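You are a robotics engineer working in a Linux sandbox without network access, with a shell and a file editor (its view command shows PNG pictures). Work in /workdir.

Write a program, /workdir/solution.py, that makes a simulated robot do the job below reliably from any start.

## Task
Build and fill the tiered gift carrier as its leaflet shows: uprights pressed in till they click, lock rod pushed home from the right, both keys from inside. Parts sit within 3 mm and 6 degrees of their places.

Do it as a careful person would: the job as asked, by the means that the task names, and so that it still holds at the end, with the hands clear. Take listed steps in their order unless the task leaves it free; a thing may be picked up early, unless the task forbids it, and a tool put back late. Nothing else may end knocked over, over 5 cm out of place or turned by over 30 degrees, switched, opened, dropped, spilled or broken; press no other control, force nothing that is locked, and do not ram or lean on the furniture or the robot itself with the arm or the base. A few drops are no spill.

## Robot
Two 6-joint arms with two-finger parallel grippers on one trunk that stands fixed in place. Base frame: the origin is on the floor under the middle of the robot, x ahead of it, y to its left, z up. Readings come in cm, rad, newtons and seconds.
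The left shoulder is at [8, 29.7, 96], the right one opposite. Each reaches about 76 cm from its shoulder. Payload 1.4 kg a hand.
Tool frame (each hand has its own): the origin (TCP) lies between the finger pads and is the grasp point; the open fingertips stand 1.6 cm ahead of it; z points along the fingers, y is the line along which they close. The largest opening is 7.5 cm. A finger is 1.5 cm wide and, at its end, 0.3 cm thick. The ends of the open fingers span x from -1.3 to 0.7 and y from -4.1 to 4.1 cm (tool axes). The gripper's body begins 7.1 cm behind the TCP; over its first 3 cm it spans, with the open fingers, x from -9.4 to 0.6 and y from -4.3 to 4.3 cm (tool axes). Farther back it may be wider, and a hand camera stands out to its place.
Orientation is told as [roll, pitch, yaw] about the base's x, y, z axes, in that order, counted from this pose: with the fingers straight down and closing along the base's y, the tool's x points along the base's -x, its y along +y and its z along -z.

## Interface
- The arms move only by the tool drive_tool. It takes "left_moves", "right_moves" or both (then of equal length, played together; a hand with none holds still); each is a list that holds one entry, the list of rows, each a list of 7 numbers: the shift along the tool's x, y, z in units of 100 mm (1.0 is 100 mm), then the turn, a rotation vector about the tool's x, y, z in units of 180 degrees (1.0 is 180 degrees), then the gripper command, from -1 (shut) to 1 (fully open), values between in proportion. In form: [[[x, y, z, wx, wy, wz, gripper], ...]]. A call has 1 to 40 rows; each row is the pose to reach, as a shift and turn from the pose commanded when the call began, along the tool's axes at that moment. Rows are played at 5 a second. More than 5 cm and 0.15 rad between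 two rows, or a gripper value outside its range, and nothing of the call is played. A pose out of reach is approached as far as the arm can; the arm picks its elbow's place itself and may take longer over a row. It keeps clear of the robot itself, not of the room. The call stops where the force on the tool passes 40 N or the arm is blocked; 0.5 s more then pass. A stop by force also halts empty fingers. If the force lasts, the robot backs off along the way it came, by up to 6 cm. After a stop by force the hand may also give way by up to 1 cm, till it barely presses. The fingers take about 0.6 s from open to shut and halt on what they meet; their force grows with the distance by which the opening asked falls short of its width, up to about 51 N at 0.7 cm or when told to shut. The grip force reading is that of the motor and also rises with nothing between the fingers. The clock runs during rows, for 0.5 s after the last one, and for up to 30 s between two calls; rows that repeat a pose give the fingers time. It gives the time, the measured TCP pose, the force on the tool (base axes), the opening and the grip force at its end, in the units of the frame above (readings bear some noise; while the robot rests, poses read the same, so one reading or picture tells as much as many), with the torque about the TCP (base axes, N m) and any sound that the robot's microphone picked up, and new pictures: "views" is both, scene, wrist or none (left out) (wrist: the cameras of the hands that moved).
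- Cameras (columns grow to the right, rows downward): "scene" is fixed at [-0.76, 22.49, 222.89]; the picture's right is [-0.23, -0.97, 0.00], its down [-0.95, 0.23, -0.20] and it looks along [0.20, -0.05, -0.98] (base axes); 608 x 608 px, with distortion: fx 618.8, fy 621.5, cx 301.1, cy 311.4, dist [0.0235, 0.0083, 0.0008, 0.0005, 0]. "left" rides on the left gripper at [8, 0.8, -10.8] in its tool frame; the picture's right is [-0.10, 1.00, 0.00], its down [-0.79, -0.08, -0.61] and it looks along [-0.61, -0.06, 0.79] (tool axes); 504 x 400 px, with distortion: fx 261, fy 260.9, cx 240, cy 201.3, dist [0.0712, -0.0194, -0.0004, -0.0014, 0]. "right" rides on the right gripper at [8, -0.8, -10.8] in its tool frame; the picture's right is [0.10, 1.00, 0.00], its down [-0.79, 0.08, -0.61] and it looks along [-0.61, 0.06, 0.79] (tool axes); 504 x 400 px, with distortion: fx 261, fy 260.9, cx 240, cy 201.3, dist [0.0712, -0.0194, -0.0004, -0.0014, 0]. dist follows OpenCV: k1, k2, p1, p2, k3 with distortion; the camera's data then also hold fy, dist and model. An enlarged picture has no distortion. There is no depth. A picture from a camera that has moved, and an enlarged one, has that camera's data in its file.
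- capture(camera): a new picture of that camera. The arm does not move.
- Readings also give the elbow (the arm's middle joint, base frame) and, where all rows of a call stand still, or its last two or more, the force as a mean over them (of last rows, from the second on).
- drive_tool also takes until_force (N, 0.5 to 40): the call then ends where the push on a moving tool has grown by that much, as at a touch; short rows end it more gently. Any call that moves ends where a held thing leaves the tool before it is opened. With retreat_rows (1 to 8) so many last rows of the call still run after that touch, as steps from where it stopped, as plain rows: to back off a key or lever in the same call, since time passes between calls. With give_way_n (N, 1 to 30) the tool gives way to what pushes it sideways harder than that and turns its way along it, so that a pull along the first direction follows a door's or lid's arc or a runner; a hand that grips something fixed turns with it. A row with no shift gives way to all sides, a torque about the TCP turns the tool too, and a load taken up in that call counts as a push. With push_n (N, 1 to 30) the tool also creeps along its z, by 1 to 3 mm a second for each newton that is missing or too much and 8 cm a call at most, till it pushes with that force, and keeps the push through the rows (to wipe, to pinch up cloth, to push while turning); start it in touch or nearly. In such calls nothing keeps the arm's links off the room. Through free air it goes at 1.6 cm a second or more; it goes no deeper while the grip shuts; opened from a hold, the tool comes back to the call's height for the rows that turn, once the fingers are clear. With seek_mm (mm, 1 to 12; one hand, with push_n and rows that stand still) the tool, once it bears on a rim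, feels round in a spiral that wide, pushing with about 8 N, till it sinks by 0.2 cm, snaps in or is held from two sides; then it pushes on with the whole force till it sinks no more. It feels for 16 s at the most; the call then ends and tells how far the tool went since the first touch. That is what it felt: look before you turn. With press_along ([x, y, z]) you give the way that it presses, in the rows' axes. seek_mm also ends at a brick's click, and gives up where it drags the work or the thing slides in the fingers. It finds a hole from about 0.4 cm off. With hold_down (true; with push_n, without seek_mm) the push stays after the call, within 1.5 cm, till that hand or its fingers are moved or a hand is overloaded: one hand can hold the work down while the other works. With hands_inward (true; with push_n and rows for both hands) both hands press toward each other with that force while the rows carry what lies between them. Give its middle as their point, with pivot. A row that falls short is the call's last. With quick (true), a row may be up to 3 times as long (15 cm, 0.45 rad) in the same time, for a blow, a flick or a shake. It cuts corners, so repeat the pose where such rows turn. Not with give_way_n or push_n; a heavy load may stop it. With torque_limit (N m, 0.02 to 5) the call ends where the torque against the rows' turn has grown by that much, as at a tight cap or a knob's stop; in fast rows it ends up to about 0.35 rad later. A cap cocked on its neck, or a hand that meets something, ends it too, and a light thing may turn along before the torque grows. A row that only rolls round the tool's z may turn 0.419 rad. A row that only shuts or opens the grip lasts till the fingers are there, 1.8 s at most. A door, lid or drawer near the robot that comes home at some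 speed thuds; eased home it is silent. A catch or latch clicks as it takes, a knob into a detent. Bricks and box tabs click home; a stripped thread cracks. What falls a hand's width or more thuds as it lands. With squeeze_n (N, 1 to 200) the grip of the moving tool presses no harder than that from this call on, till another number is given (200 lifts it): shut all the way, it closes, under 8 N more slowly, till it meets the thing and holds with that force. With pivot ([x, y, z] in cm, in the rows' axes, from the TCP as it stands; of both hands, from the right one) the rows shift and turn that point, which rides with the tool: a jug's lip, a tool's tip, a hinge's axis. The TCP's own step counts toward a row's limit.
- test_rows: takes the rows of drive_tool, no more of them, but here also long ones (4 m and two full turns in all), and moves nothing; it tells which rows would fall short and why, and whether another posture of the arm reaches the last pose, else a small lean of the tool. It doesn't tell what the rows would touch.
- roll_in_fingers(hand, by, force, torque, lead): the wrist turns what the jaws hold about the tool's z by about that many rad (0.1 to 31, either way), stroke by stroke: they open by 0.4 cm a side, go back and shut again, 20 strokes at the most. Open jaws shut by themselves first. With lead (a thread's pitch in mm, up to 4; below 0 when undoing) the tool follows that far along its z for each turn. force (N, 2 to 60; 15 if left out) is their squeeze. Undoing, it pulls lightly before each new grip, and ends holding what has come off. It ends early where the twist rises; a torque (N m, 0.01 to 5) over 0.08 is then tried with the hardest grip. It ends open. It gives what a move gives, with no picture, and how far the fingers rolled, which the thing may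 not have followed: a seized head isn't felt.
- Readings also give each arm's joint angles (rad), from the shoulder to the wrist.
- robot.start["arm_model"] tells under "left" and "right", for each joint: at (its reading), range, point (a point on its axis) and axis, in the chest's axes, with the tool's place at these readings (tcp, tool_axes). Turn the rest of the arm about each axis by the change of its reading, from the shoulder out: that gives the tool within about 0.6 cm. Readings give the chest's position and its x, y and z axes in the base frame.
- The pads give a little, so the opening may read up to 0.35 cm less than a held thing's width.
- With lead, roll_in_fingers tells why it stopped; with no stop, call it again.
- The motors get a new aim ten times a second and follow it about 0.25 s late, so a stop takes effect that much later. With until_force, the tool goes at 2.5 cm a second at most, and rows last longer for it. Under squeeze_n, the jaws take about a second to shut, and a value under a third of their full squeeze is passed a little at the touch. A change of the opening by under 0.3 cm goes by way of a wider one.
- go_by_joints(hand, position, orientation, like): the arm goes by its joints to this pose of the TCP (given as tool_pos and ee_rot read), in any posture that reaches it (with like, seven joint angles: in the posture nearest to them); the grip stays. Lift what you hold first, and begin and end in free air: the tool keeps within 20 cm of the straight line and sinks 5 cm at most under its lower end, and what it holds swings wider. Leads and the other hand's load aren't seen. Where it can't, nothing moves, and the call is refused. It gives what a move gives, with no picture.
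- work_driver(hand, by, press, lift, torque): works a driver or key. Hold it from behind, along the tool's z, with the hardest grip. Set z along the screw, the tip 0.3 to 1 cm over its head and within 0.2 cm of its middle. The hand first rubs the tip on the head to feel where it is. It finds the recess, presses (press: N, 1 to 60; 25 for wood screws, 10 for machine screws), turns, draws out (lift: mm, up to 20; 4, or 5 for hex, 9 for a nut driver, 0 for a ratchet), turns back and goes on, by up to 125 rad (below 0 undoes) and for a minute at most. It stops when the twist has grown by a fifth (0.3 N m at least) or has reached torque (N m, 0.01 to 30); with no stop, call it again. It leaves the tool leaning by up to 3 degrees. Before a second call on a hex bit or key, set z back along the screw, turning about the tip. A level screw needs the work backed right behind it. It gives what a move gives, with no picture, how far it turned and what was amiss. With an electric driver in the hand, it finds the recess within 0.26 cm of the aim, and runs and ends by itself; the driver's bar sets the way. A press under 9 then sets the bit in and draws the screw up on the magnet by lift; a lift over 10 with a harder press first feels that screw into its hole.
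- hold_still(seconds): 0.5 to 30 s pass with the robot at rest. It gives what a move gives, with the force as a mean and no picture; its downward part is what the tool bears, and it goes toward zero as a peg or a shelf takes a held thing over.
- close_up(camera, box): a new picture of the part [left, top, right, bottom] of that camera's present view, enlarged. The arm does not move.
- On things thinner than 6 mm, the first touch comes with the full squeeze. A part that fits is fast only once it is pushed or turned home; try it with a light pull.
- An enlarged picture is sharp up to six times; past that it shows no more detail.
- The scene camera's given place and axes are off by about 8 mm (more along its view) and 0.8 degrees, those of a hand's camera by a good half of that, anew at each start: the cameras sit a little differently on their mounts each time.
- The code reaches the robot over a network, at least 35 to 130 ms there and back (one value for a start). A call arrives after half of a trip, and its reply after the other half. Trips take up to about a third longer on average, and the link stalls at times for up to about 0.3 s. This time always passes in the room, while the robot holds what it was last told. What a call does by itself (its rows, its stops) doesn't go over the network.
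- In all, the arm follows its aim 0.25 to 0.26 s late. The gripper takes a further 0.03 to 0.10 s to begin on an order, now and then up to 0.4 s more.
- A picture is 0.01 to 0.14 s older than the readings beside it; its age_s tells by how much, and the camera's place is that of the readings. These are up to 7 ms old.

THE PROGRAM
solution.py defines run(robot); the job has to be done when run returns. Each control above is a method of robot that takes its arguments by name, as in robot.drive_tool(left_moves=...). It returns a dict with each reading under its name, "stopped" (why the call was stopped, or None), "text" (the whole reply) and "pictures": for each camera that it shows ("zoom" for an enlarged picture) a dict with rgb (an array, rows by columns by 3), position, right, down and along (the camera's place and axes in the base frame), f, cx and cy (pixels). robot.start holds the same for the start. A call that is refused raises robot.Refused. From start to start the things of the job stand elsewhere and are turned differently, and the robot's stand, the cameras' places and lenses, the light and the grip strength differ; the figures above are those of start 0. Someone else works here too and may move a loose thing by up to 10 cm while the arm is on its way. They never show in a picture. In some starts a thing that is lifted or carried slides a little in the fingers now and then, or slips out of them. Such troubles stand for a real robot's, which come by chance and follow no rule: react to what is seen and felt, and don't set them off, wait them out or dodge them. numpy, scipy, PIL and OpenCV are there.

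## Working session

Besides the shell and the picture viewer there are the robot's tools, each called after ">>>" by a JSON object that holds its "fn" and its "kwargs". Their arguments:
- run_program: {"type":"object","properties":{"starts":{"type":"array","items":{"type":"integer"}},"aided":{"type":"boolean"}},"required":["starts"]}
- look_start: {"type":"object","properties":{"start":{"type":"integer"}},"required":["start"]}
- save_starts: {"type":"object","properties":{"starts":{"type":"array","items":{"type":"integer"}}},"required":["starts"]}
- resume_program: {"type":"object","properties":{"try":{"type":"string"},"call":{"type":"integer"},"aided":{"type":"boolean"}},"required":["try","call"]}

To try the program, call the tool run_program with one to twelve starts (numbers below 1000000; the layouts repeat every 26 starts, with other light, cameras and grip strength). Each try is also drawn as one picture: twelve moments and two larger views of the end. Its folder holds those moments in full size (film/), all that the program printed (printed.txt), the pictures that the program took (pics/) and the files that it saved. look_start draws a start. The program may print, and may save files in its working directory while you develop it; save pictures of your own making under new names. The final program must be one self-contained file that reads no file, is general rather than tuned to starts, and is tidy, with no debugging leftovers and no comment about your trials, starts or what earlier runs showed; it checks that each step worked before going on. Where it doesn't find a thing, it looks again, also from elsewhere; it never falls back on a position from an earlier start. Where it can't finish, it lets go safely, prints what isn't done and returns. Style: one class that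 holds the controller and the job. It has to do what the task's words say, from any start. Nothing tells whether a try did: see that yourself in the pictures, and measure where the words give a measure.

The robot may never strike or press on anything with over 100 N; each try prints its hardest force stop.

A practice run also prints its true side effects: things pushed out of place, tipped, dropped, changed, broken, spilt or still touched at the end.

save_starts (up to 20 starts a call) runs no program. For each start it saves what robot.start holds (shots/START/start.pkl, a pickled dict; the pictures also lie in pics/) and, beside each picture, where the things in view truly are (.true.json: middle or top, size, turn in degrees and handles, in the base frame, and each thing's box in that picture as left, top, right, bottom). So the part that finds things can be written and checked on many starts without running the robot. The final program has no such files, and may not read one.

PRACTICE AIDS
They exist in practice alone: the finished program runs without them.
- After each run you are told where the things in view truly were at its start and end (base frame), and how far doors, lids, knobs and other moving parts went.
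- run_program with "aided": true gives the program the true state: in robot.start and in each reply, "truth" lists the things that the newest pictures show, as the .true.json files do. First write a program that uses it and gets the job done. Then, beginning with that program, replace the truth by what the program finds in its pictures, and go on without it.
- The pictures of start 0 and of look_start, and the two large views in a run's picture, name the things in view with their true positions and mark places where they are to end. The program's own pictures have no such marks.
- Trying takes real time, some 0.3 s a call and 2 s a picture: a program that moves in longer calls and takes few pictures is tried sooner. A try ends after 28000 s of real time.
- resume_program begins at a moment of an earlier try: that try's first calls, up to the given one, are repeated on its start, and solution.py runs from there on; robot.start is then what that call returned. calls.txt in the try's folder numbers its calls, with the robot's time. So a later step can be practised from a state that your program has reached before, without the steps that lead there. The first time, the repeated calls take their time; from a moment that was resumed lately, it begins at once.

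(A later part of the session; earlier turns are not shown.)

```bash
cd /workdir && cat src/g_motion.py
```

```text
    # ------------------------------------------------------------ moving

    def call(self, control, **arguments):
        try:
            return getattr(self.robot, control)(**arguments)
        except self.robot.Refused as refusal:
            raise Setback(f'the robot refused: {refusal}') from None

    def play(self, hand, aims, opening=None, **options):
        """Lead the hand's command through these poses."""
        hand.asked = hand.asked if opening is None else opening
        grip = float(np.clip(2 * hand.asked / 7.5 - 1, -1, 1))
        for start in range(0, len(aims), 20):
            moves = [inverse(hand.aim) @ aim for aim in aims[start:start + 20]]
            rows = [[*(move[:3, 3] / 10).tolist(), *(turn_of(move) / math.pi).tolist(), grip] for move in moves]
            reply = self.call('drive_tool', **{hand.name + '_moves': [rows]}, **options)
            self.note(reply)
            self.clicks += any(sound in str(reply.get('heard')) for sound in ('snap', 'click'))
            hand.aim = hand.reading if reply['stopped'] else hand.aim @ pose(moves[-1][:3, 3], turn(turn_of(moves[-1])))
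            if reply['stopped'] or 'leant on' in reply['text']:
                raise Setback(reply['stopped'] or 'the arm touched something')

    def aim_at(self, hand, aim, step=2.0, **options):
        distance, angle = apart(hand.aim, aim)
        count = max(1, math.ceil(max(distance / step, angle / 0.1)))
        self.play(hand, [blend(hand.aim, aim, (k + 1) / count) for k in range(count)], **options)

    def glide(self, hand, tool, step=2.0, **options):
        """Go straight to a true pose of the tool; the command keeps its present lead over the reading."""
        self.aim_at(hand, self.reading_for(hand, tool) @ inverse(hand.reading) @ hand.aim, step, **options)
        self.check_lead(hand, 2.8)

    def check_lead(self, hand, most):
        """The arm must have followed its command; if not, the command comes back to it."""
        if apart(hand.aim, hand.reading)[0] > most:
            self.aim_at(hand, blend(hand.aim, hand.reading, 0.9))
            raise Setback('the arm is held back')

    def set_jaws(self, hand, opening, **options):
        self.play(hand, [hand.aim], opening, **options)

    def close_in(self, hand, tool, tolerance, point=(0, 0, 0), way=None, tries=4):
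        """Correct till a point that rides with the tool is where this pose has it; along the way it matters less.

        False if something holds the hand back.
        """
        free = hand.aim[:3, 3] - hand.reading[:3, 3]
        for _ in range(tries):
            error = apply(tool, point) - apply(self.pose_of(hand), point)
            if way is not None:
                error -= 0.7 * way * (error @ way)
            if np.linalg.norm(error) < tolerance and apart(tool, self.pose_of(hand))[1] < 0.12 * tolerance:
                break
            self.glide(hand, tool)
            if np.linalg.norm(hand.aim[:3, 3] - hand.reading[:3, 3] - free) > 1.1:
                return False
        return True

    def feel(self, hand, tool, way, press, reach):
        """Go on along the line through a pose till the command leads by `press`, or to `reach` beyond that pose."""
        for _ in range(12):
            gone = (self.pose_of(hand)[:3, 3] - tool[:3, 3]) @ way
            if (hand.aim[:3, 3] - hand.reading[:3, 3]) @ way > press or gone > reach:
                break
            self.glide(hand, shifted(tool, way * (gone + 0.35)), 0.8)

    def obstacles(self, hand, leave=None):
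        parts = [part for part in self.parts if part is not leave and part is not hand.load]
        return self.bodies(parts) + self.robot_bodies(self.other(hand)) + [self.trunk]

    def free_gaps(self, points):
        """How far points are above the table and short of the stands behind the parts."""
        gaps = points[:, 2] - self.height()
        return gaps if self.limit is None else np.minimum(gaps, self.limit[3] - points @ self.limit[:3])

    def path_gaps(self, hand, path, obstacles):
        """The clearance of the hand, its wrist and its load at each posture of a path."""
        held = [(hand.load.shape, inverse(self.pose_of(hand)) @ self.pose_of(hand.load))] if hand.load else []
        skin = skins(self.gripper(np.eye(4), max(hand.opening, hand.asked)) + held)
        points = np.array([np.vstack([apply(chain(hand.arm, angles)[0], skin), skins(self.arm_bodies(hand, angles)[2:])])
                           for angles in path])
        crowd = points.reshape(-1, 3)
        return np.minimum(gap_to(crowd, obstacles), self.free_gaps(crowd)).reshape(len(path), -1).min(1)

    def detours(self, hand, start, goal):
        """Ways (lists of postures) from start to goal: straight, by raised postures, and by poses backed off the ends."""
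        ways, ends = [[start, goal]], [chain(hand.arm, angles)[0] for angles in (start, goal)]
        for count in range(300):
            spread = 0.08 + 0.3 * count / 300
            shares = ([self.random.random()], sorted(self.random.random(2) * 0.3 + (0, 0.7)))[count % 2]
            vias = [start + (goal - start) * share + spread * (self.random.normal(size=6) * 0.7 - (0, 1.2, 0.2, -0.8, 0, 0))
                    for share in shares]
            if count % 3 == 0:
                first, last = (joint_angles(hand.arm, shifted(end, self.random.uniform(0, 14) * Z - self.random.uniform(0, 8) * end[:3, 2]))
                               for end in ends)
                vias = ([first, last], [first, *vias[-1:], last], [*vias[:1], last], [first, *vias[-1:]])[count % 4]
            if np.isfinite(vias).all() and joint_room(hand.arm, np.array([chain(hand.arm, via)[0] for via in vias])).min() > 0.03:
                ways.append([start, *vias, goal])
        return ways

    def route(self, hand, goal):
        """Postures from here to the goal: the shortest way that keeps well clear of everything, or else the freest."""
        start, obstacles = self.posture(hand), self.obstacles(hand)
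        ends = np.minimum(self.path_gaps(hand, [start, goal], obstacles), 1.8) - 0.25

        def lengths(way):
            return np.r_[0, np.cumsum(np.linalg.norm(np.diff(way, axis=0) * (50, 45, 35, 25, 20, 12), axis=1) + 1e-6)]

        def along(way, shares):
            return np.array([np.interp(shares * lengths(way)[-1], lengths(way), joint) for joint in np.transpose(way)]).T

        def want(way, spacing):
            length = lengths(way)[-1]
            shares = np.linspace(0, 1, 2 + math.ceil(length / spacing))
            needed = np.minimum(np.minimum(ends[0] + 0.12 * length * shares, ends[1] + 0.12 * length * shares[::-1]), 1.8)
            return ((needed - self.path_gaps(hand, along(way, shares), obstacles)) / np.maximum(needed, 0.3)).max()

        best, least = None, 0.6
        for way in sorted(self.detours(hand, start, goal), key=lambda way: lengths(way)[-1]):
            if least > 0 and want(way, 9.0) < max(least - 0.03, 0) and (lack := want(way, 2.0)) < least:
                best, least = way, lack
        if best is None:
            raise Setback('the way is not free')
        shares = np.linspace(0, 1, 3 + math.ceil(lengths(best)[-1] / (2.4 if least <= 0 else 1.6)))[1:]
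        return along(best, shares - 0.6 * np.sin(2 * math.pi * shares) / (2 * math.pi))

    def travel(self, hand, tool, opening=None):
        """Take the tool through free air to a true pose."""
        if opening is not None and abs(opening - hand.asked) > 0.2:
            self.set_jaws(hand, opening)
        reading = self.reading_for(hand, tool)
        if joint_room(hand.arm, np.array([tool, reading])).min() < 0:
            raise Setback('the arm does not reach')
        path = self.route(hand, joint_angles(hand.arm, tool))
        leads = np.linspace(np.nan_to_num(joint_angles(hand.arm, hand.aim) - self.posture(hand)),
                            joint_angles(hand.arm, reading) - path[-1], len(path))
        aims, last = [], hand.aim
        for aim in (chain(hand.arm, angles)[0] for angles in path + leads):
            distance, angle = apart(last, aim)
            count = math.ceil(max(distance / 4.8, angle / 0.145, 0.1))
            aims += [blend(last, aim, (k + 1) / count) for k in range(count)]
            last = aim
        self.play(hand, aims)
        self.check_lead(hand, 2.4 if hand.load else 1.3)

    def park(self, hand):
        tool = flat(4, 55 * hand.side, 100, 90 * DEG * hand.side) @ pose(rotation=DOWN)
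        if apart(self.pose_of(hand), tool)[0] > 4:
            self.travel(hand, tool)
```

```bash
cd /workdir && cat src/h_vision.py src/i_plan.py
```

```text
    # ------------------------------------------------------------ looking

    def picture(self, camera, points=None):
        """A new picture, enlarged so that it just holds the points."""
        size = camera.lens.size
        half, middle = size / 2, size / 2
        if points is not None:
            pixels, depths = project(Record(frame=self.pose_of(camera), **vars(camera.lens)), points)
            pixels, finest = np.clip(pixels, 0, size), 0.028 * camera.lens.f / max(depths.mean(), 1.0)
            half = min(max((np.ptp(pixels, axis=0) / size).max() + 0.04, 1 / 6, finest), 1) * size / 2
            middle = np.clip((pixels.min(0) + pixels.max(0)) / 2, half, size - half)
        reply = self.call('close_up', camera=camera.name, box=np.r_[middle - half, middle + half].round().astype(int).tolist())
        view = make_view(reply['pictures']['zoom'], self.pose_of(camera))
        view.camera = camera
        return view

    def screens(self, leave=()):
        """All that can hide something: both arms and the parts."""
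        parts = [part for part in self.parts if not any(part is other for other in leave)]
        return self.bodies(parts) + [body for hand in self.hands for body in self.robot_bodies(hand)]

    def see(self, view, nodes, least=0.55, others=None):
        """Fit the nodes' shapes to the view together and learn from those that match. Each is told its match."""
        view.frame = self.pose_of(view.camera)
        owners = visible_edges(view, self.bodies(nodes), self.screens(nodes) if others is None else others, -10)
        amounts = np.bincount(owners.owner, owners.weight, len(nodes))
        for node in nodes:
            node.match, node.amount = 0.0, 0.0
        nodes = [node for node, amount in zip(nodes, amounts) if amount > 6]
        if not nodes:
            return
        rates = np.array([self.rates_of(node) for node in nodes]) - self.rates_of(view.camera)
        sizes, axes = np.linalg.eigh(self.doubt)
        root = axes * np.sqrt(np.maximum(sizes, 0))
        sizes, axes = np.linalg.svd(np.vstack(rates) @ root, full_matrices=False)[1:]
        basis = root @ axes[sizes > 1e-5].T

        def posed(values):
            state = self.state + basis @ values
            back = view.frame @ inverse(self.pose_of(view.camera, state))
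            return [(node.shape, back @ self.pose_of(node, state)) for node in nodes]

        result = fit(view, posed, rates @ basis, self.screens(nodes) if others is None else others, least)
        if result:
            self.state = self.state + basis @ result.values
            self.doubt = self.doubt - basis @ (np.eye(len(result.values)) - result.spread) @ basis.T
            view.frame = self.pose_of(view.camera)
            for node, match, amount in zip(nodes, result.matches, result.amounts):
                node.match, node.amount = match, amount

    def known(self):
        return [part for part in self.parts if part.known]

    def agreement(self, parts):
        """How much of the parts' edges the last view confirmed, and how much it should have shown."""
        parts = [part for part in parts if part.known]
        return np.array([sum(part.match * part.amount for part in parts), sum(part.amount for part in parts)])

    def family(self, part):
        return [other for other in self.known() if other is part or other.parent is part]

    def unsettle(self, part, shifts, turns):
        """Grow the doubt about a part in the ways that it can have shifted."""
        if part.parent.arm:
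            self.loosen(part, self.pose_of(part.parent) @ pose(Z), (0.4, 0.02, 0.4), (0.7, 8, 0.7))
        else:
            self.loosen(part, pose(apply(self.pose_of(part), part.shape.middle)), shifts, turns)

    def reconsider(self, view, prior, witnesses, good, doubt_more):
        """If the witnesses fit less than well, fit the view afresh with more doubt; keep that if it is clearly better.

        The prior is the estimate as it was before the view; it is returned with the doubt that proved right.
        """
        support, shown = self.agreement(witnesses)
        if shown < 8 or support > good * shown:
            return prior
        steady, scores = (self.state, self.doubt), [(part.match, part.amount) for part in self.known()]
        self.state, self.doubt = prior[0], prior[1].copy()
        doubt_more()
        looser = self.state, self.doubt
        self.see(view, self.known())
        better, visible = self.agreement(witnesses)
        if better > max(support + 2, (support / shown + 0.1) * visible, 0.55 * visible):
            return looser
        self.state, self.doubt = steady
        for part, score in zip(self.known(), scores):
            part.match, part.amount = score
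        return prior

    def study(self, view, suspect=None, shifts=0.5, turns=7):
        """Learn from a view. A poor fit may mean that the suspect has shifted, or that an arm is far off its reading."""
        prior = self.state, self.doubt
        self.see(view, self.known())
        if suspect:
            prior = self.reconsider(view, prior, self.family(suspect), 0.8, lambda: self.unsettle(suspect, shifts, turns))
        for hand in self.hands:
            witnesses = [part for part in self.known() if (part is hand.load) != (view.camera is hand.camera)]
            prior = self.reconsider(view, prior, witnesses, 0.7, lambda: self.distrust(hand))

    def look(self, camera, points=None, suspect=None, shifts=0.5, turns=7):
        self.study(self.picture(camera, points), suspect, shifts, turns)

    def sight_jaws(self, hand):
        """Learn how a camera sits on its hand from the open jaws."""
        tool = self.pose_of(hand)
        view = self.picture(hand.camera, apply(tool, corners((-2, -4.6, -2), (0.7, 4.6, 2.5))))
        jaws = [self.add_node(hand, inverse(tool) @ frame, shape=shape, known=True)
                for shape, frame in self.gripper(tool, hand.opening)[:2]]
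        for jaw in jaws:
            self.loosen(jaw, tool, 0.04, 0.15)
        self.see(view, jaws, 0.5, [])

    def taken(self, shape, frame):
        """Whether a known part already stands there."""
        middle = apply(frame, shape.middle)
        return any(gap_to(middle[None], [(block(other.hull.min(0), other.hull.max(0), 0), place)])[0] < 0.4
                   for other, place in self.bodies(self.parts))

    def find(self, views):
        """Search the views for the parts that aren't known, the large ones first."""
        for names in (('base', 'round', 'slotted', 'lid', 'bar', 'upright'), ('rod', 'finger', 'tin'), ('key',)):
            sorts = {(part.name, *part.colours): part for part in self.parts if not part.known and part.name in names}
            found = []
            for view in views if sorts else ():
                view.frame = self.pose_of(view.camera)
                colours = without(view, colour_map(view, self.height()), self.bodies(self.parts))
                for sort, part in sorts.items():
                    found += [(quality, sort, view, inverse(view.frame) @ frame) for quality, frame in
                              sightings(view, colours, part.kind, part.kind.rest, part.colours, self.height(), self.screens())]
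            for quality, sort, view, local in sorted(found, key=lambda entry: -entry[0]):
                part = next((part for part in self.parts if not part.known and (part.name, *part.colours) == sort), None)
                frame = self.pose_of(view.camera) @ local
                if part and quality > 0.55 and not self.taken(part.shape, frame):
                    self.lay(part, frame, 0.5, 4, view.camera)
                    self.see(view, [part])
                    part.known = part.match > 0.55

    def lay(self, part, frame, shift, swing, camera):
        """Take a part as lying on the table where a camera shows it: it shares the errors of that camera's pose."""
        spot = frame @ inverse(part.kind.rest)
        point, yaw = pose((*spot[:2, 3], self.height())), yaw_of(spot) % (-math.pi if part.kind.even else 2 * math.pi)
        frame = point @ flat(0, 0, 0, yaw) @ part.kind.rest
        self.attach(part, self.table, frame, (shift, shift, 0.015), (0.1, 0.1, swing))
        rates = carried(inverse(point)) @ (self.rates_of(camera) - self.rates_of(self.table))
        sight = point[:3, 3] - self.pose_of(camera)[:3, 3]
        rates[:3] -= np.outer(sight / sight[2], rates[2])
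        rates[3:5] = 0
        spread = np.eye(len(self.state))
        spread[part.slot] += carried(inverse(frame) @ point) @ rates
        self.doubt = spread @ self.doubt @ spread.T

    # ------------------------------------------------------------ planning how to hold a part

    def make_leg(self, part, grips, frames, offsets, costs, spare, back, leans=(0,)):
        """Each grip with the part at each of the frames: the tool poses on the way there, and what each hand makes of them."""
        tools = np.array(frames)[None] @ np.array([grip.tool for grip in grips])[:, None]
        widths = np.array([[grip.width] for grip in grips])
        costs = np.hstack([costs + np.zeros(tools.shape[:2]) + ((widths + 1.5) * lean) ** 2 * 6 for lean in leans])
        tools = np.hstack([leaned(tools, widths, lean) for lean in leans])
        tools = np.stack([pose(offset) @ tools for offset in [0 * Z, *offsets]] + [tools @ pose(-Z * back)], axis=2)
        room = np.array([joint_room(hand.arm, tools).min(-1) for hand in self.hands])
        cost = np.where((room > 0.07) & (costs < 7), 0.06 / np.maximum(room - 0.04, 0.01), np.inf) + costs
        return Record(part=part, grips=grips, frames=list(frames) * len(leans), tools=tools, cost=cost, spare=spare,
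                      checked=np.zeros(cost.shape, bool),
                      obstacles=self.bodies(other for other in self.parts if other is not part) + [self.trunk])

    def check(self, leg, index):
        """Add what the clearances of one way to hold the part cost."""
        hand, grip, least = self.hands[index[0]], leg.grips[index[1]], 9.0
        tools, own = leg.tools[index[1:]], [(leg.part.shape, leg.frames[index[2]])]
        for number, tool in enumerate(tools):
            movers = self.gripper(tool, grip.width + 2 * leg.spare)
            least = min(least, gap_between(movers, leg.obstacles), gap_between(movers, own) + 0.3 if number == 0 else 9)
            if least < 0.15:
                break
            body, arm = skins(movers), self.arm_bodies(hand, joint_angles(hand.arm, tool))[1:]
            body = body[np.linalg.norm(body - tool[:3, 3], axis=1) > 4.5]
            least = min(least, self.free_gaps(body).min() - 0.3, gap_between(arm, leg.obstacles[:-1]) - 0.9)
        leg.checked[index] = True
        leg.cost[index] += 2.0 * max(0.0, 0.7 - least) ** 2 / least if least >= 0.15 else np.inf

    def grip_costs(self, part, grips):
        """For each hand and grip; those like one that has failed cost more."""
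        costs = np.array([[grip.cost for grip in grips]] * 2)
        for hand, tool in part.failed:
            costs[int(hand is self.hands[1])] += [0.4 + 2 * math.exp(-(apart(tool, grip.tool)[1] / 0.25) ** 2) for grip in grips]
        return costs

    def best_of(self, leg, costs):
        """The cheapest way to do a single leg: the hand, its pose and the part's."""
        for _ in range(1500):
            totals = leg.cost + costs[..., None]
            index = np.unravel_index(totals.argmin(), totals.shape)
            if not np.isfinite(totals[index]):
                break
            if leg.checked[index]:
                return self.hands[index[0]], leg.tools[index[1:]][0], leg.frames[index[2]]
            self.check(leg, index)
        raise Setback('no hand gets there')

    def cheapest(self, part, pick, place, stage=None):
        """The cheapest way from the pick to the place, by way of a second grip at the stage if there is one."""
        grips = self.grip_costs(part, part.kind.grips)
        for _ in range(5000):
            first, second = pick.cost.min(-1) + grips, place.cost.min(-1) + grips
            if stage is None:
                totals = first + place.cost.min(-1)
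                taking = giving = np.unravel_index(totals.argmin(), totals.shape)
                uses = []
            else:
                halves = [(half[..., None] + stage.cost).reshape(-1, len(stage.frames)) for half in (first, second)]
                totals = halves[0].min(0) + halves[1].min(0)
                taking, giving = (np.unravel_index(half[:, totals.argmin()].argmin(), first.shape) for half in halves)
                uses = [(stage, (*taking, totals.argmin())), (stage, (*giving, totals.argmin()))]
            if not np.isfinite(totals.min()):
                break
            uses = [(pick, (*taking, pick.cost[taking].argmin())), *uses, (place, (*giving, place.cost[giving].argmin()))]
            waiting = [(leg, index) for leg, index in (uses[0], uses[-1], *uses[1:-1]) if not leg.checked[index]]
            if not waiting:
                (_, start), (leg, end) = uses[:2]
                return Record(part=part, cost=totals.min(), hand=self.hands[taking[0]], grip=part.kind.grips[taking[1]],
                              pick=pick.tools[start[1:]][0], goal=leg.frames[end[2]], staged=stage is not None)
            self.check(*waiting[0])
        return None

    def places(self, part, step):
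        """The poses, in the base's frame, in which the part may be let go, and their costs."""
        places = [(step.place @ twin, 0.0) for twin in part.kind.twins]
        if part.name == 'key':
            places = [(step.place @ pose((-short, 0, 0.06), turn(Y * 2 * DEG)), short ** 2) for short in (0.9, 1.3)]
        if part.name in ('finger', 'tin') and step.place[0, 3]:
            for lean in (7 * DEG, 12 * DEG):
                tipped = pose(Z * part.shape.hull[:, 0].max() * math.sin(lean), turn(-Y * lean * np.sign(step.place[0, 3])))
                places += [(step.place @ tipped @ twin, 40 * lean ** 2) for twin in part.kind.twins]
        return places

    def stages(self, part):
        """Free spots on the table, near the robot, where the part could be set down for another grip."""
        others, spots = self.bodies(other for other in self.parts if other is not part), []
        for x, y, yaw in self.random.uniform((self.front, -42, 0), (50, 42, 2 * math.pi), (1500, 3)):
            frame = flat(x, y, self.height(), yaw) @ part.kind.rest
            points = apply(frame, part.shape.skin)
            if len(spots) < 150 and points[:, 0].min() > self.front + 1 and gap_to(points, others).min() > 1.5:
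                spots.append(frame)
        return spots

    def plan(self, part, step, patient=True):
        """How to take a part to its place, or to a spot from which another grip can."""
        base = self.site(step)
        frames, costs = zip(*self.places(part, step))
        path = [offset + (step.place[:3, 3] - frames[0][:3, 3]) * (1, 1, 0) for offset in step.path]
        offsets = [base[:3, :3] @ offset for offset in path]
        offsets += [offsets[0] * share for share in (0.25, 0.5, 0.75) if np.linalg.norm(offsets[0]) > 8]
        kind, lying = part.kind, [self.pose_of(part) @ twin for twin in part.kind.twins[:None if part.kind.even else 1]]
        pick = self.make_leg(part, kind.grips, lying, [Z * 2.5], 0.0, 0.5, 5.0, kind.leans)
        place = self.make_leg(part, kind.grips, [base @ frame for frame in frames], offsets, np.array(costs), 0.3, 0.0)
        plans = [self.cheapest(part, pick, place)]
        if plans[0] is None or plans[0].cost > 6 and patient:
            spots = self.stages(part)
            if spots:
                plans.append(self.cheapest(part, pick, place, self.make_leg(part, kind.grips, spots, [Z * 2.5], 1.5, 0.5, 5.0)))
        best = min((plan for plan in plans if plan), key=lambda plan: plan.cost, default=None)
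        if best:
            best.path = [shifted(inverse(base) @ best.goal, offset) for offset in path + [0 * Z]]
        return best

    def fence(self):
        """The stands rise just behind the parts as they were laid out: keep the hands short of there."""
        rows = [self.pose_of(part) @ inverse(part.kind.rest) for part in self.parts if part.known and part.shape.radius > 8]
        yaw = np.median([(yaw_of(row) + math.pi / 4) % (math.pi / 2) - math.pi / 4 for row in rows])
        away = turn(Z * yaw / 2) @ X
        points = skins(self.bodies(self.parts))
        self.limit, self.front = np.r_[away, (points @ away).max() + 4.0], points[:, 0].min()

    def site(self, step):
        """The base's frame, as the part that bears this step's part has it."""
        return self.pose_of(step.support.part) @ inverse(step.support.seat) if step.support else self.pose_of(self.base)

    def choose(self, step, patient):
        """The best plan among the loose parts that would do for a step."""
        parts = [part for part in self.known() if part.name == step.kind and step.colours in (None, part.colours)
                 and not any(other.part is part for other in self.steps)]
        astray = [part for part in parts if part.parent is self.base]
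        plans = [plan for plan in (self.plan(part, step, patient) for part in astray or parts) if plan]
        if not plans:
            raise Setback('no hand can take it there' if parts else 'it is not found')
        return min(plans, key=lambda plan: plan.cost)
```

```bash
cd /workdir && cat src/j_job.py
```

```text
    # ------------------------------------------------------------ keeping track of the parts

    def lost(self):
        return [part for part in self.parts if not part.known]

    def around(self, part, margin=3.0):
        return apply(self.pose_of(part), corners(part.shape.hull.min(0) - margin, part.shape.hull.max(0) + margin))

    def review(self, views):
        """Forget the loose parts that the views don't show where they were, and search them for all that is lost."""
        for view in views:
            self.study(view)
            for part in self.known():
                if part.parent is self.table and part is not self.base and part.amount > 15 and part.match < 0.35:
                    part.known = False
        self.find(views)

    def overview(self):
        for hand in self.hands:
            if not hand.load:
                self.park(hand)
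        if self.base.known:
            for _ in range(2):
                self.look(self.scene, self.around(self.base, 12), self.base, (4, 4, 0), (0, 0, 12))
        self.review([self.picture(self.scene, ring((45, y, self.height()), Z, 30)) for y in (-42, 0, 42)])

    def scan(self, x, y):
        """Look down on the table from high above this spot."""
        hand = self.hands[int(y < 0)]
        spot = flat(x, y, self.height() + 22, math.atan2(y - 30 * hand.side, x) / 2)
        tools = np.array([spot @ pose(rotation=turn(-Y * tilt * DEG) @ DOWN) for tilt in range(0, 41, 10)])
        with suppress(Setback):
            self.park(self.other(hand))
            self.travel(hand, tools[np.minimum(joint_room(hand.arm, tools), 0.1).argmax()], 7.5)
            self.review([self.picture(hand.camera)])

    def search_table(self):
        """Look for the lost parts from ever farther off the places where they were seen last."""
        spots = [(x, y) for x in (30, 46) for y in (-52, -36, -20, -6, 6, 20, 36, 52)]
        while spots and self.lost():
            last = self.pose_of(self.lost()[0])[:2, 3]
            spots.sort(key=lambda spot: np.linalg.norm(last - spot))
            self.scan(*spots.pop(0))

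    def survey(self):
        for hand in self.hands:
            self.sight_jaws(hand)
        self.overview()
        self.fence()
        for y in (-30, -5, 30, 5):
            self.scan(38, y)
        self.search_table()
        if not self.base.known:
            raise Setback('the base is not found')
        self.fence()

    # ------------------------------------------------------------ taking and letting go

    def take(self, plan):
        part, hand, grip = plan.part, plan.hand, plan.grip
        planned = self.pose_of(part)
        hold = inverse(planned) @ plan.pick
        self.park(self.other(hand))
        self.travel(hand, plan.pick @ pose(-5 * Z), min(7.5, grip.width + 1.0))
        self.loosen(part, pose(apply(planned, part.shape.middle)), (0.2, 0.2, 0), (0, 0, 2))
        self.review([self.picture(hand.camera)])
        for back in (2.0, 0.0):
            if part.known:
                self.look(hand.camera, self.around(part), part, (0.5, 0.5, 0), (0, 0, 7))
                part.known = part.match > 0.5
            if not part.known or apart(planned @ hold, self.pose_of(part) @ hold)[0] > 1.5:
                raise Setback('it has been moved')
            if gap_between(self.gripper(self.pose_of(part) @ hold, hand.opening), self.obstacles(hand, part)) < 0:
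                raise Setback('something lies in the way')
            self.glide(hand, self.pose_of(part) @ hold @ pose(-back * Z), 1.0)
        self.close_in(hand, self.pose_of(part) @ hold, 0.12, TIP * Z)
        self.set_jaws(hand, 0.0, squeeze_n=part.kind.squeeze)
        tool = self.pose_of(hand)
        miss = apply(inverse(tool) @ self.pose_of(part) @ hold, TIP * Z) - TIP * Z
        self.attach(part, hand, tool @ pose(miss * (1, 0, 1)) @ inverse(grip.tool), (0.12, 0.06, 0.12), (1.5, 3, 1.5), tool)
        hand.load, hand.width = part, grip.width
        self.check_grip(hand)
        self.glide(hand, shifted(tool, 3 * Z), 1.0)
        self.check_load(hand)

    def holds(self, hand):
        return hand.load is not None and hand.opening > max(0.15, hand.width - 0.6)

    def check_grip(self, hand):
        if not self.holds(hand) or hand.opening > hand.width + 0.4:
            raise Setback('it is not held as it should be')

    def check_load(self, hand):
        """Make sure of the load, and of how it sits in the jaws."""
        self.check_grip(hand)
        self.look(hand.camera, self.around(hand.load), hand.load)
        if hand.load.match < 0.4:
            raise Setback('it has shifted in the jaws')

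    def withdraw(self, hand, distance=4.0):
        """Take the hand off the work along the freest of a few straight ways."""
        tool, obstacles = self.pose_of(hand), self.obstacles(hand)

        def worth(way):
            tools = np.array([shifted(tool, way * distance * share) for share in (0.12, 0.25, 0.5, 0.75, 1)])
            gaps = [gap_between(self.gripper(other, hand.opening), obstacles) for other in tools]
            return min(gaps) + 0.05 * sum(gaps) - (joint_room(hand.arm, tools).min() < 0.02)

        self.glide(hand, shifted(tool, distance * max((-tool[:3, 2], Z, unit(Z - tool[:3, 2])), key=worth)), 1.0)

    def let_go(self, hand, parent, frame):
        part, hand.load = hand.load, None
        self.attach(part, parent, frame, 0.15, 1.5)
        self.set_jaws(hand, hand.width + 0.7)
        self.withdraw(hand)

    def set_down(self, hand, frame):
        """Lay the load on the table."""
        part = hand.load
        self.travel(hand, self.tool_for(hand, shifted(frame, 2.5 * Z)))
        self.look(hand.camera, None, part)
        self.advance(hand, self.tool_for(hand, shifted(frame, -0.1 * Z)), -Z, searches=0)
        self.let_go(hand, self.table, frame)
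        self.lay(part, frame, 0.3, 3, hand.camera)
        self.look(hand.camera, self.around(part), part, (0.7, 0.7, 0), (0, 0, 10))

    def put_away(self, hand):
        """Lay the load on any free spot that this grip allows."""
        part = hand.load
        grip = Record(tool=inverse(self.pose_of(part)) @ self.pose_of(hand), width=hand.width)
        spots = self.stages(part)
        leg = self.make_leg(part, [grip], spots, [Z * 2.5], [0.02 * apart(spot, self.pose_of(part))[0] for spot in spots], 0.4, 4.0)
        self.set_down(hand, self.best_of(leg, np.array([[0 if other is hand else np.inf] for other in self.hands]))[2])

    def recover(self):
        """After a setback: free the hands and find out where everything is."""
        for hand in self.hands:
            with suppress(Setback):
                if apart(hand.aim, hand.reading)[0] > 1.1:
                    self.aim_at(hand, blend(hand.aim, hand.reading, 0.7))
                if hand.load and not self.holds(hand):
                    hand.load.known, hand.load = False, None
                    self.set_jaws(hand, hand.width + 0.7)
                if self.path_gaps(hand, [self.posture(hand)], self.obstacles(hand))[0] < 1.5:
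                    self.withdraw(hand)
        self.overview()
        for hand in self.hands:
            if hand.load:
                self.put_away(hand)
                self.overview()
        self.search_table()

    # ------------------------------------------------------------ fitting a part

    def tool_for(self, hand, frame):
        """The pose of the tool at which its load has this one."""
        return frame @ inverse(self.pose_of(hand.load)) @ self.pose_of(hand)

    def wiggle(self, hand, way, radius):
        """Lead the command out across the way and back in again, in two turns of a spiral."""
        aside, shares = np.linalg.svd(way[None])[2][1:], np.linspace(0, 1, 21)[1:, None]
        angles = 2 * math.pi * (2 * shares + self.random.random())
        offsets = radius * np.sin(math.pi * shares ** 0.7) * np.c_[np.cos(angles), np.sin(angles)] @ aside
        self.play(hand, [shifted(hand.aim, offset) for offset in offsets])

    def advance(self, hand, tool, way, point=(0, 0, 0), slack=0.15, enough=0.3, searches=5):
        """Go on to a pose in moves that keep a point on its line; tell whether less than `enough` of the way is left.

        The command leads by a centimetre at the most. Where the hand is held back, it slides about under that light push.
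        """
        def way_left():
            return (apply(tool, point) - apply(self.pose_of(hand), point)) @ way

        start = left = least = way_left()
        lead, stalls, searched = 0.0, 0, 0
        while left > slack and stalls < 14 and apart(hand.aim, hand.reading)[0] < 2.0:
            stride = min(left, 2.5, 0.35 + start - left) if lead < 0.4 else min(left, 0.35, 1.0 - lead)
            if lead > 0.8 and stalls >= 2 * searched + 2:
                if searched == (min(searches, 1) if left < enough else searches):
                    break
                self.wiggle(hand, way, 0.45 + 0.14 * searched)
                stride, searched = 0.0, searched + 1
            else:
                self.glide(hand, shifted(tool, -way * (left - stride)), 0.8)
            gain, left = left - way_left(), way_left()
            lead = max(0.0, lead + stride - gain) * (0.6 if gain > 0.25 else 1)
            stalls, searched, least = (0, 0, left) if left < least - 0.25 else (stalls + 1, searched, least)
        if lead > 0.5:
            self.aim_at(hand, shifted(hand.aim, -way * (lead - 0.3)))
        return left < enough

    def nose(self, hand, place, way):
        """The corners of the load that go first, in the tool's frame."""
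        hull = hand.load.shape.hull
        depths = hull @ (place[:3, :3].T @ way)
        return apply(inverse(self.pose_of(hand)) @ self.pose_of(hand.load), hull[depths > depths.max() - 0.6])

    def watch(self, hand, nose):
        """Look at the load and the carrier where they meet, from above and from the hand."""
        self.check_grip(hand)
        spot = apply(self.pose_of(hand), nose)
        focus = corners(spot.min(0) - 5, spot.max(0) + 5)
        self.look(self.scene, focus, self.base, (0.7, 0.7, 0), (0, 0, 3))
        above = self.agreement(self.family(self.base))
        self.look(hand.camera, focus, hand.load)
        support, shown = above + self.agreement(self.family(self.base))
        if support < 0.45 * shown - 8:
            raise Setback('the carrier has moved')

    def line_up(self, hand, step, place, way, tolerance):
        """Bring the load to a pose in the base's frame, correcting and looking in turn."""
        heading = self.site(step)[:3, :3] @ way
        for _ in range(4):
            nose, tool = self.nose(hand, place, way), self.tool_for(hand, self.site(step) @ place)
            if joint_room(hand.arm, tool) < 0:
                raise Setback('the arm does not reach')
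            free = hand.aim @ inverse(hand.reading)
            there = self.close_in(hand, tool, tolerance, nose.mean(0), heading)
            if not there:
                self.aim_at(hand, shifted(free @ hand.reading, -0.9 * heading), 0.8)
                self.shaken(hand)
            self.watch(hand, nose)
            change = apply(self.tool_for(hand, self.site(step) @ place), nose) - apply(tool, nose)
            if there and np.linalg.norm(change, axis=1).max() < 1.5 * tolerance:
                return

    def snap_in(self, hand, point, clicks, most=30):
        """Press down at a point that rides with the tool, ever harder, till there is another click; then ease off."""
        start, free = hand.reading, hand.aim
        for _ in range(most // 3):
            if self.clicks == clicks:
                upright = pose(apply(hand.reading, point)) @ pose(rotation=start[:3, :3]) @ pose(-point)
                lead = joint_angles(hand.arm, hand.aim) + bends(hand.arm, hand.angles, apply(hand.reading, point), -3 * Z)
                lead += 0.5 * (joint_angles(hand.arm, upright) - joint_angles(hand.arm, hand.reading))
                self.aim_at(hand, chain(hand.arm, lead)[0], 0.6)
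        self.aim_at(hand, hand.reading @ inverse(start) @ shifted(free, 0.4 * Z), 1.0)

    def shaken(self, hand):
        """After a touch, the base may have moved on the table, the parts in their places and the load in the jaws."""
        self.loosen(self.base, self.pose_of(self.base), (0.15, 0.15, 0), (0, 0, 0.7))
        for step in self.steps:
            if step.done and step.kind in TIERS:
                self.loosen(step.part, self.pose_of(step.part), (0.03, 0.03, 0), (0, 0, 0.2))
        if hand.load:
            self.loosen(hand.load, self.pose_of(hand), (0.1, 0.02, 0.1), (0.3, 2, 0.3))

    def lag(self, hand, step, goal, nose):
        """How far the load's leading corners are from where the goal has them, in the base's axes."""
        site = self.site(step)
        return (apply(self.tool_for(hand, site @ goal), nose) - apply(self.pose_of(hand), nose)) @ site[:3, :3]

    def pass_gate(self, hand, step, gate, goal, way, lined_up):
        """Line the load up at a gate and take it on to the next."""
        kind, clicks = hand.load.kind, self.clicks
        for number in range(4):
            if number or not lined_up:
                self.line_up(hand, step, gate, way, 0.15)
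            site, start, nose = self.site(step), hand.aim, self.nose(hand, goal, way)
            tool, pressed = self.tool_for(hand, site @ goal), step.kind == 'upright'
            if step.kind == 'key':
                self.feel(hand, self.pose_of(hand), -Z, 0.6, 0.8)
                self.aim_at(hand, shifted(hand.aim, 0.3 * Z))
                tool[2, 3] = self.pose_of(hand)[2, 3]
            through = self.advance(hand, tool, site[:3, :3] @ way, nose.mean(0), 0.45 if pressed else 0.15, kind.engaged)
            if through and pressed:
                self.snap_in(hand, nose.mean(0), clicks)
            self.shaken(hand)
            if through and step.kind in TIERS:
                point = apply(self.pose_of(hand), nose.mean(0))
                self.pin(hand, point, site[:3, 0], -self.lag(hand, step, goal, nose).mean(0)[0])
            if self.clicks > clicks and pressed:
                return
            if through and not pressed:
                self.watch(hand, nose)
                if (self.lag(hand, step, goal, nose) @ way).max() < kind.engaged + 0.15:
                    return
            self.aim_at(hand, start, 0.8)
        raise Setback('it does not go in')

    def insert(self, plan, step):
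        hand, part, path = plan.hand, plan.part, plan.path
        way = np.round(unit(path[-1][:3, 3] - path[-2][:3, 3]))
        if apart(self.pose_of(part), self.site(step) @ path[-2])[0] > 4.5:
            self.travel(hand, self.tool_for(hand, self.site(step) @ path[0]))
            self.shaken(hand)
            self.check_load(hand)
            self.line_up(hand, step, path[0], way, 0.4)
            gates = path[1:]
        else:
            gates = path[-2:]
        try:
            for gate, goal in zip(gates, gates[1:]):
                aside = np.cross(self.lag(hand, step, gate, self.nose(hand, gate, way)), way)
                self.pass_gate(hand, step, gate, goal, way, gate is not gates[0] and np.abs(aside).max() < 0.15)
        except Setback:
            self.back_out(hand, step, path)
            raise
        step.seat = min((step.place @ twin for twin in part.kind.twins), key=lambda place: apart(place, path[-1])[1])
        step.part = part
        self.let_go(hand, self.base, self.site(step) @ (path[-1] if step.kind == 'key' else step.seat))

    def back_out(self, hand, step, path):
        """Take the load out again by the way it came."""
        if self.holds(hand):
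            here = apart(self.pose_of(hand.load), self.site(step) @ path[-1])[0]
            for gate in path[-2::-1]:
                if apart(gate, path[-1])[0] > here:
                    self.glide(hand, self.tool_for(hand, self.site(step) @ gate), 0.8)

    def misfit(self, step):
        """How far a part is from its place, along its own axes, and by what angle its axis is off."""
        error = inverse(self.site(step) @ step.seat) @ self.pose_of(step.part)
        axis = X if step.kind == 'rod' else Z
        angle = math.acos(min(1.0, axis @ error[:3, :3] @ axis)) if len(step.part.kind.twins) > 2 else apart(error, np.eye(4))[1]
        return apply(error, step.part.shape.middle) - step.part.shape.middle, angle

    def nudge(self, hand, start, end, way, press):
        """Push with the fingertips from one pose to another and on to a stop, then come back."""
        self.close_in(hand, shifted(start, -0.6 * way), 0.15, TIP * Z, way)
        free = hand.aim
        self.feel(hand, start, way, press, 0.5 * (end[:3, 3] - start[:3, 3]) @ way)
        self.feel(hand, end, way, press, 1.2)
        self.aim_at(hand, free, 0.8)

    def push_home(self, step):
        """Push a part to its stop with the tips of the shut jaws."""
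        part, site = step.part, self.site(step)
        way = site[:3, :3] @ unit(-step.path[-1] * (1, 1, 0))
        frames = [site @ step.place @ twin for twin in part.kind.twins]
        leg = self.make_leg(part, part.kind.pushes, frames, [0.3 * way, -2 * way, 2 * Z - 2 * way], 0.0, 0.0, 0.0)
        parked = [[0.5 * (apart(self.pose_of(hand), site)[0] > 40)] for hand in self.hands]
        hand, tool, _ = self.best_of(leg, self.grip_costs(part, part.kind.pushes) + parked)
        tool, back = inverse(site) @ tool, part.shape.middle + inverse(site @ step.seat)[:3, :3] @ -way * part.shape.radius
        self.park(self.other(hand))
        self.travel(hand, shifted(site @ tool, 2 * Z - 2 * way), 0.0)
        for press in (0.9, 1.2, 1.2, 1.5, None):
            self.look(hand.camera, self.around(part), part, 0.3, 4)
            self.look(self.scene, self.around(part))
            offset, angle = self.misfit(step)
            if press is None or press > 1 and np.linalg.norm(offset[:2]) < 0.15 and angle < 2.5 * DEG:
                break
            site = self.site(step)
            self.nudge(hand, shifted(site @ tool, apply(self.pose_of(part), back) - apply(site @ step.seat, back)), site @ tool, way, press)
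            self.attach(part, self.base, site @ step.seat, (0.2, 0.06, 0.06), (0.5, 0.5, 0.2 + 1.5 * part.kind.play[1]), site @ step.seat)
            self.shaken(hand)
        self.withdraw(hand)

    def confirm(self, step):
        """See that a part sits in its place; one that doesn't counts as loose again."""
        part, seat = step.part, self.site(step) @ step.seat
        hand = min(self.hands, key=lambda hand: apart(self.pose_of(hand), seat)[0])
        clicked, shown, support = step.kind == 'upright', 0.0, 0.0
        for camera in (hand.camera, self.scene):
            self.look(camera, self.around(part), self.base if clicked else part)
            shown, support = shown + part.amount, support + part.amount * part.match
        offset, angle = self.misfit(step)
        if not clicked and (support < 0.45 * shown or np.linalg.norm(offset) > 0.4 or angle > 5 * DEG):
            step.part, part.known = None, support >= 0.45 * shown
            raise Setback('it does not sit in its place')
        shift, swing = part.kind.play
        self.attach(part, self.base, self.site(step) @ step.seat, (shift, shift, 0.03), (0.2, 0.2, swing))
        step.done = True

    # ------------------------------------------------------------ the job

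    def attempt(self, step):
        for number in range(4):
            if step.part is None:
                plan = self.choose(step, number == 0)
                try:
                    self.take(plan)
                    self.set_down(plan.hand, plan.goal) if plan.staged else self.insert(plan, step)
                except Setback:
                    plan.part.failed.append((plan.hand, plan.grip.tool))
                    raise
        if step.part is None:
            raise Setback('no grip serves')
        if step.part.kind.pushes:
            self.push_home(step)
        self.confirm(step)

    def do(self, step):
        for number in range(8):
            try:
                if number or self.lost():
                    self.recover()
                return self.attempt(step)
            except Setback as trouble:
                print(f'{step.name}: {trouble}')
        raise Setback(f'the {step.name} could not be fitted')

    def finish(self):
        """Leave the hands empty and clear of the work."""
        for _ in range(3):
            with suppress(Setback):
                if any(hand.load for hand in self.hands):
                    self.recover()
                for hand in self.hands:
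                    self.park(hand)
                return

    def build(self):
        try:
            self.survey()
            for step in self.steps:
                self.do(step)
        except Setback as trouble:
            print(f'Stopped: {trouble}')
        self.finish()
        missing = [step.name for step in self.steps if not step.done]
        print('Not done: ' + ', '.join(missing) if missing else 'The carrier is built.')


def run(robot):
    CarrierBuilder(robot).build()
```

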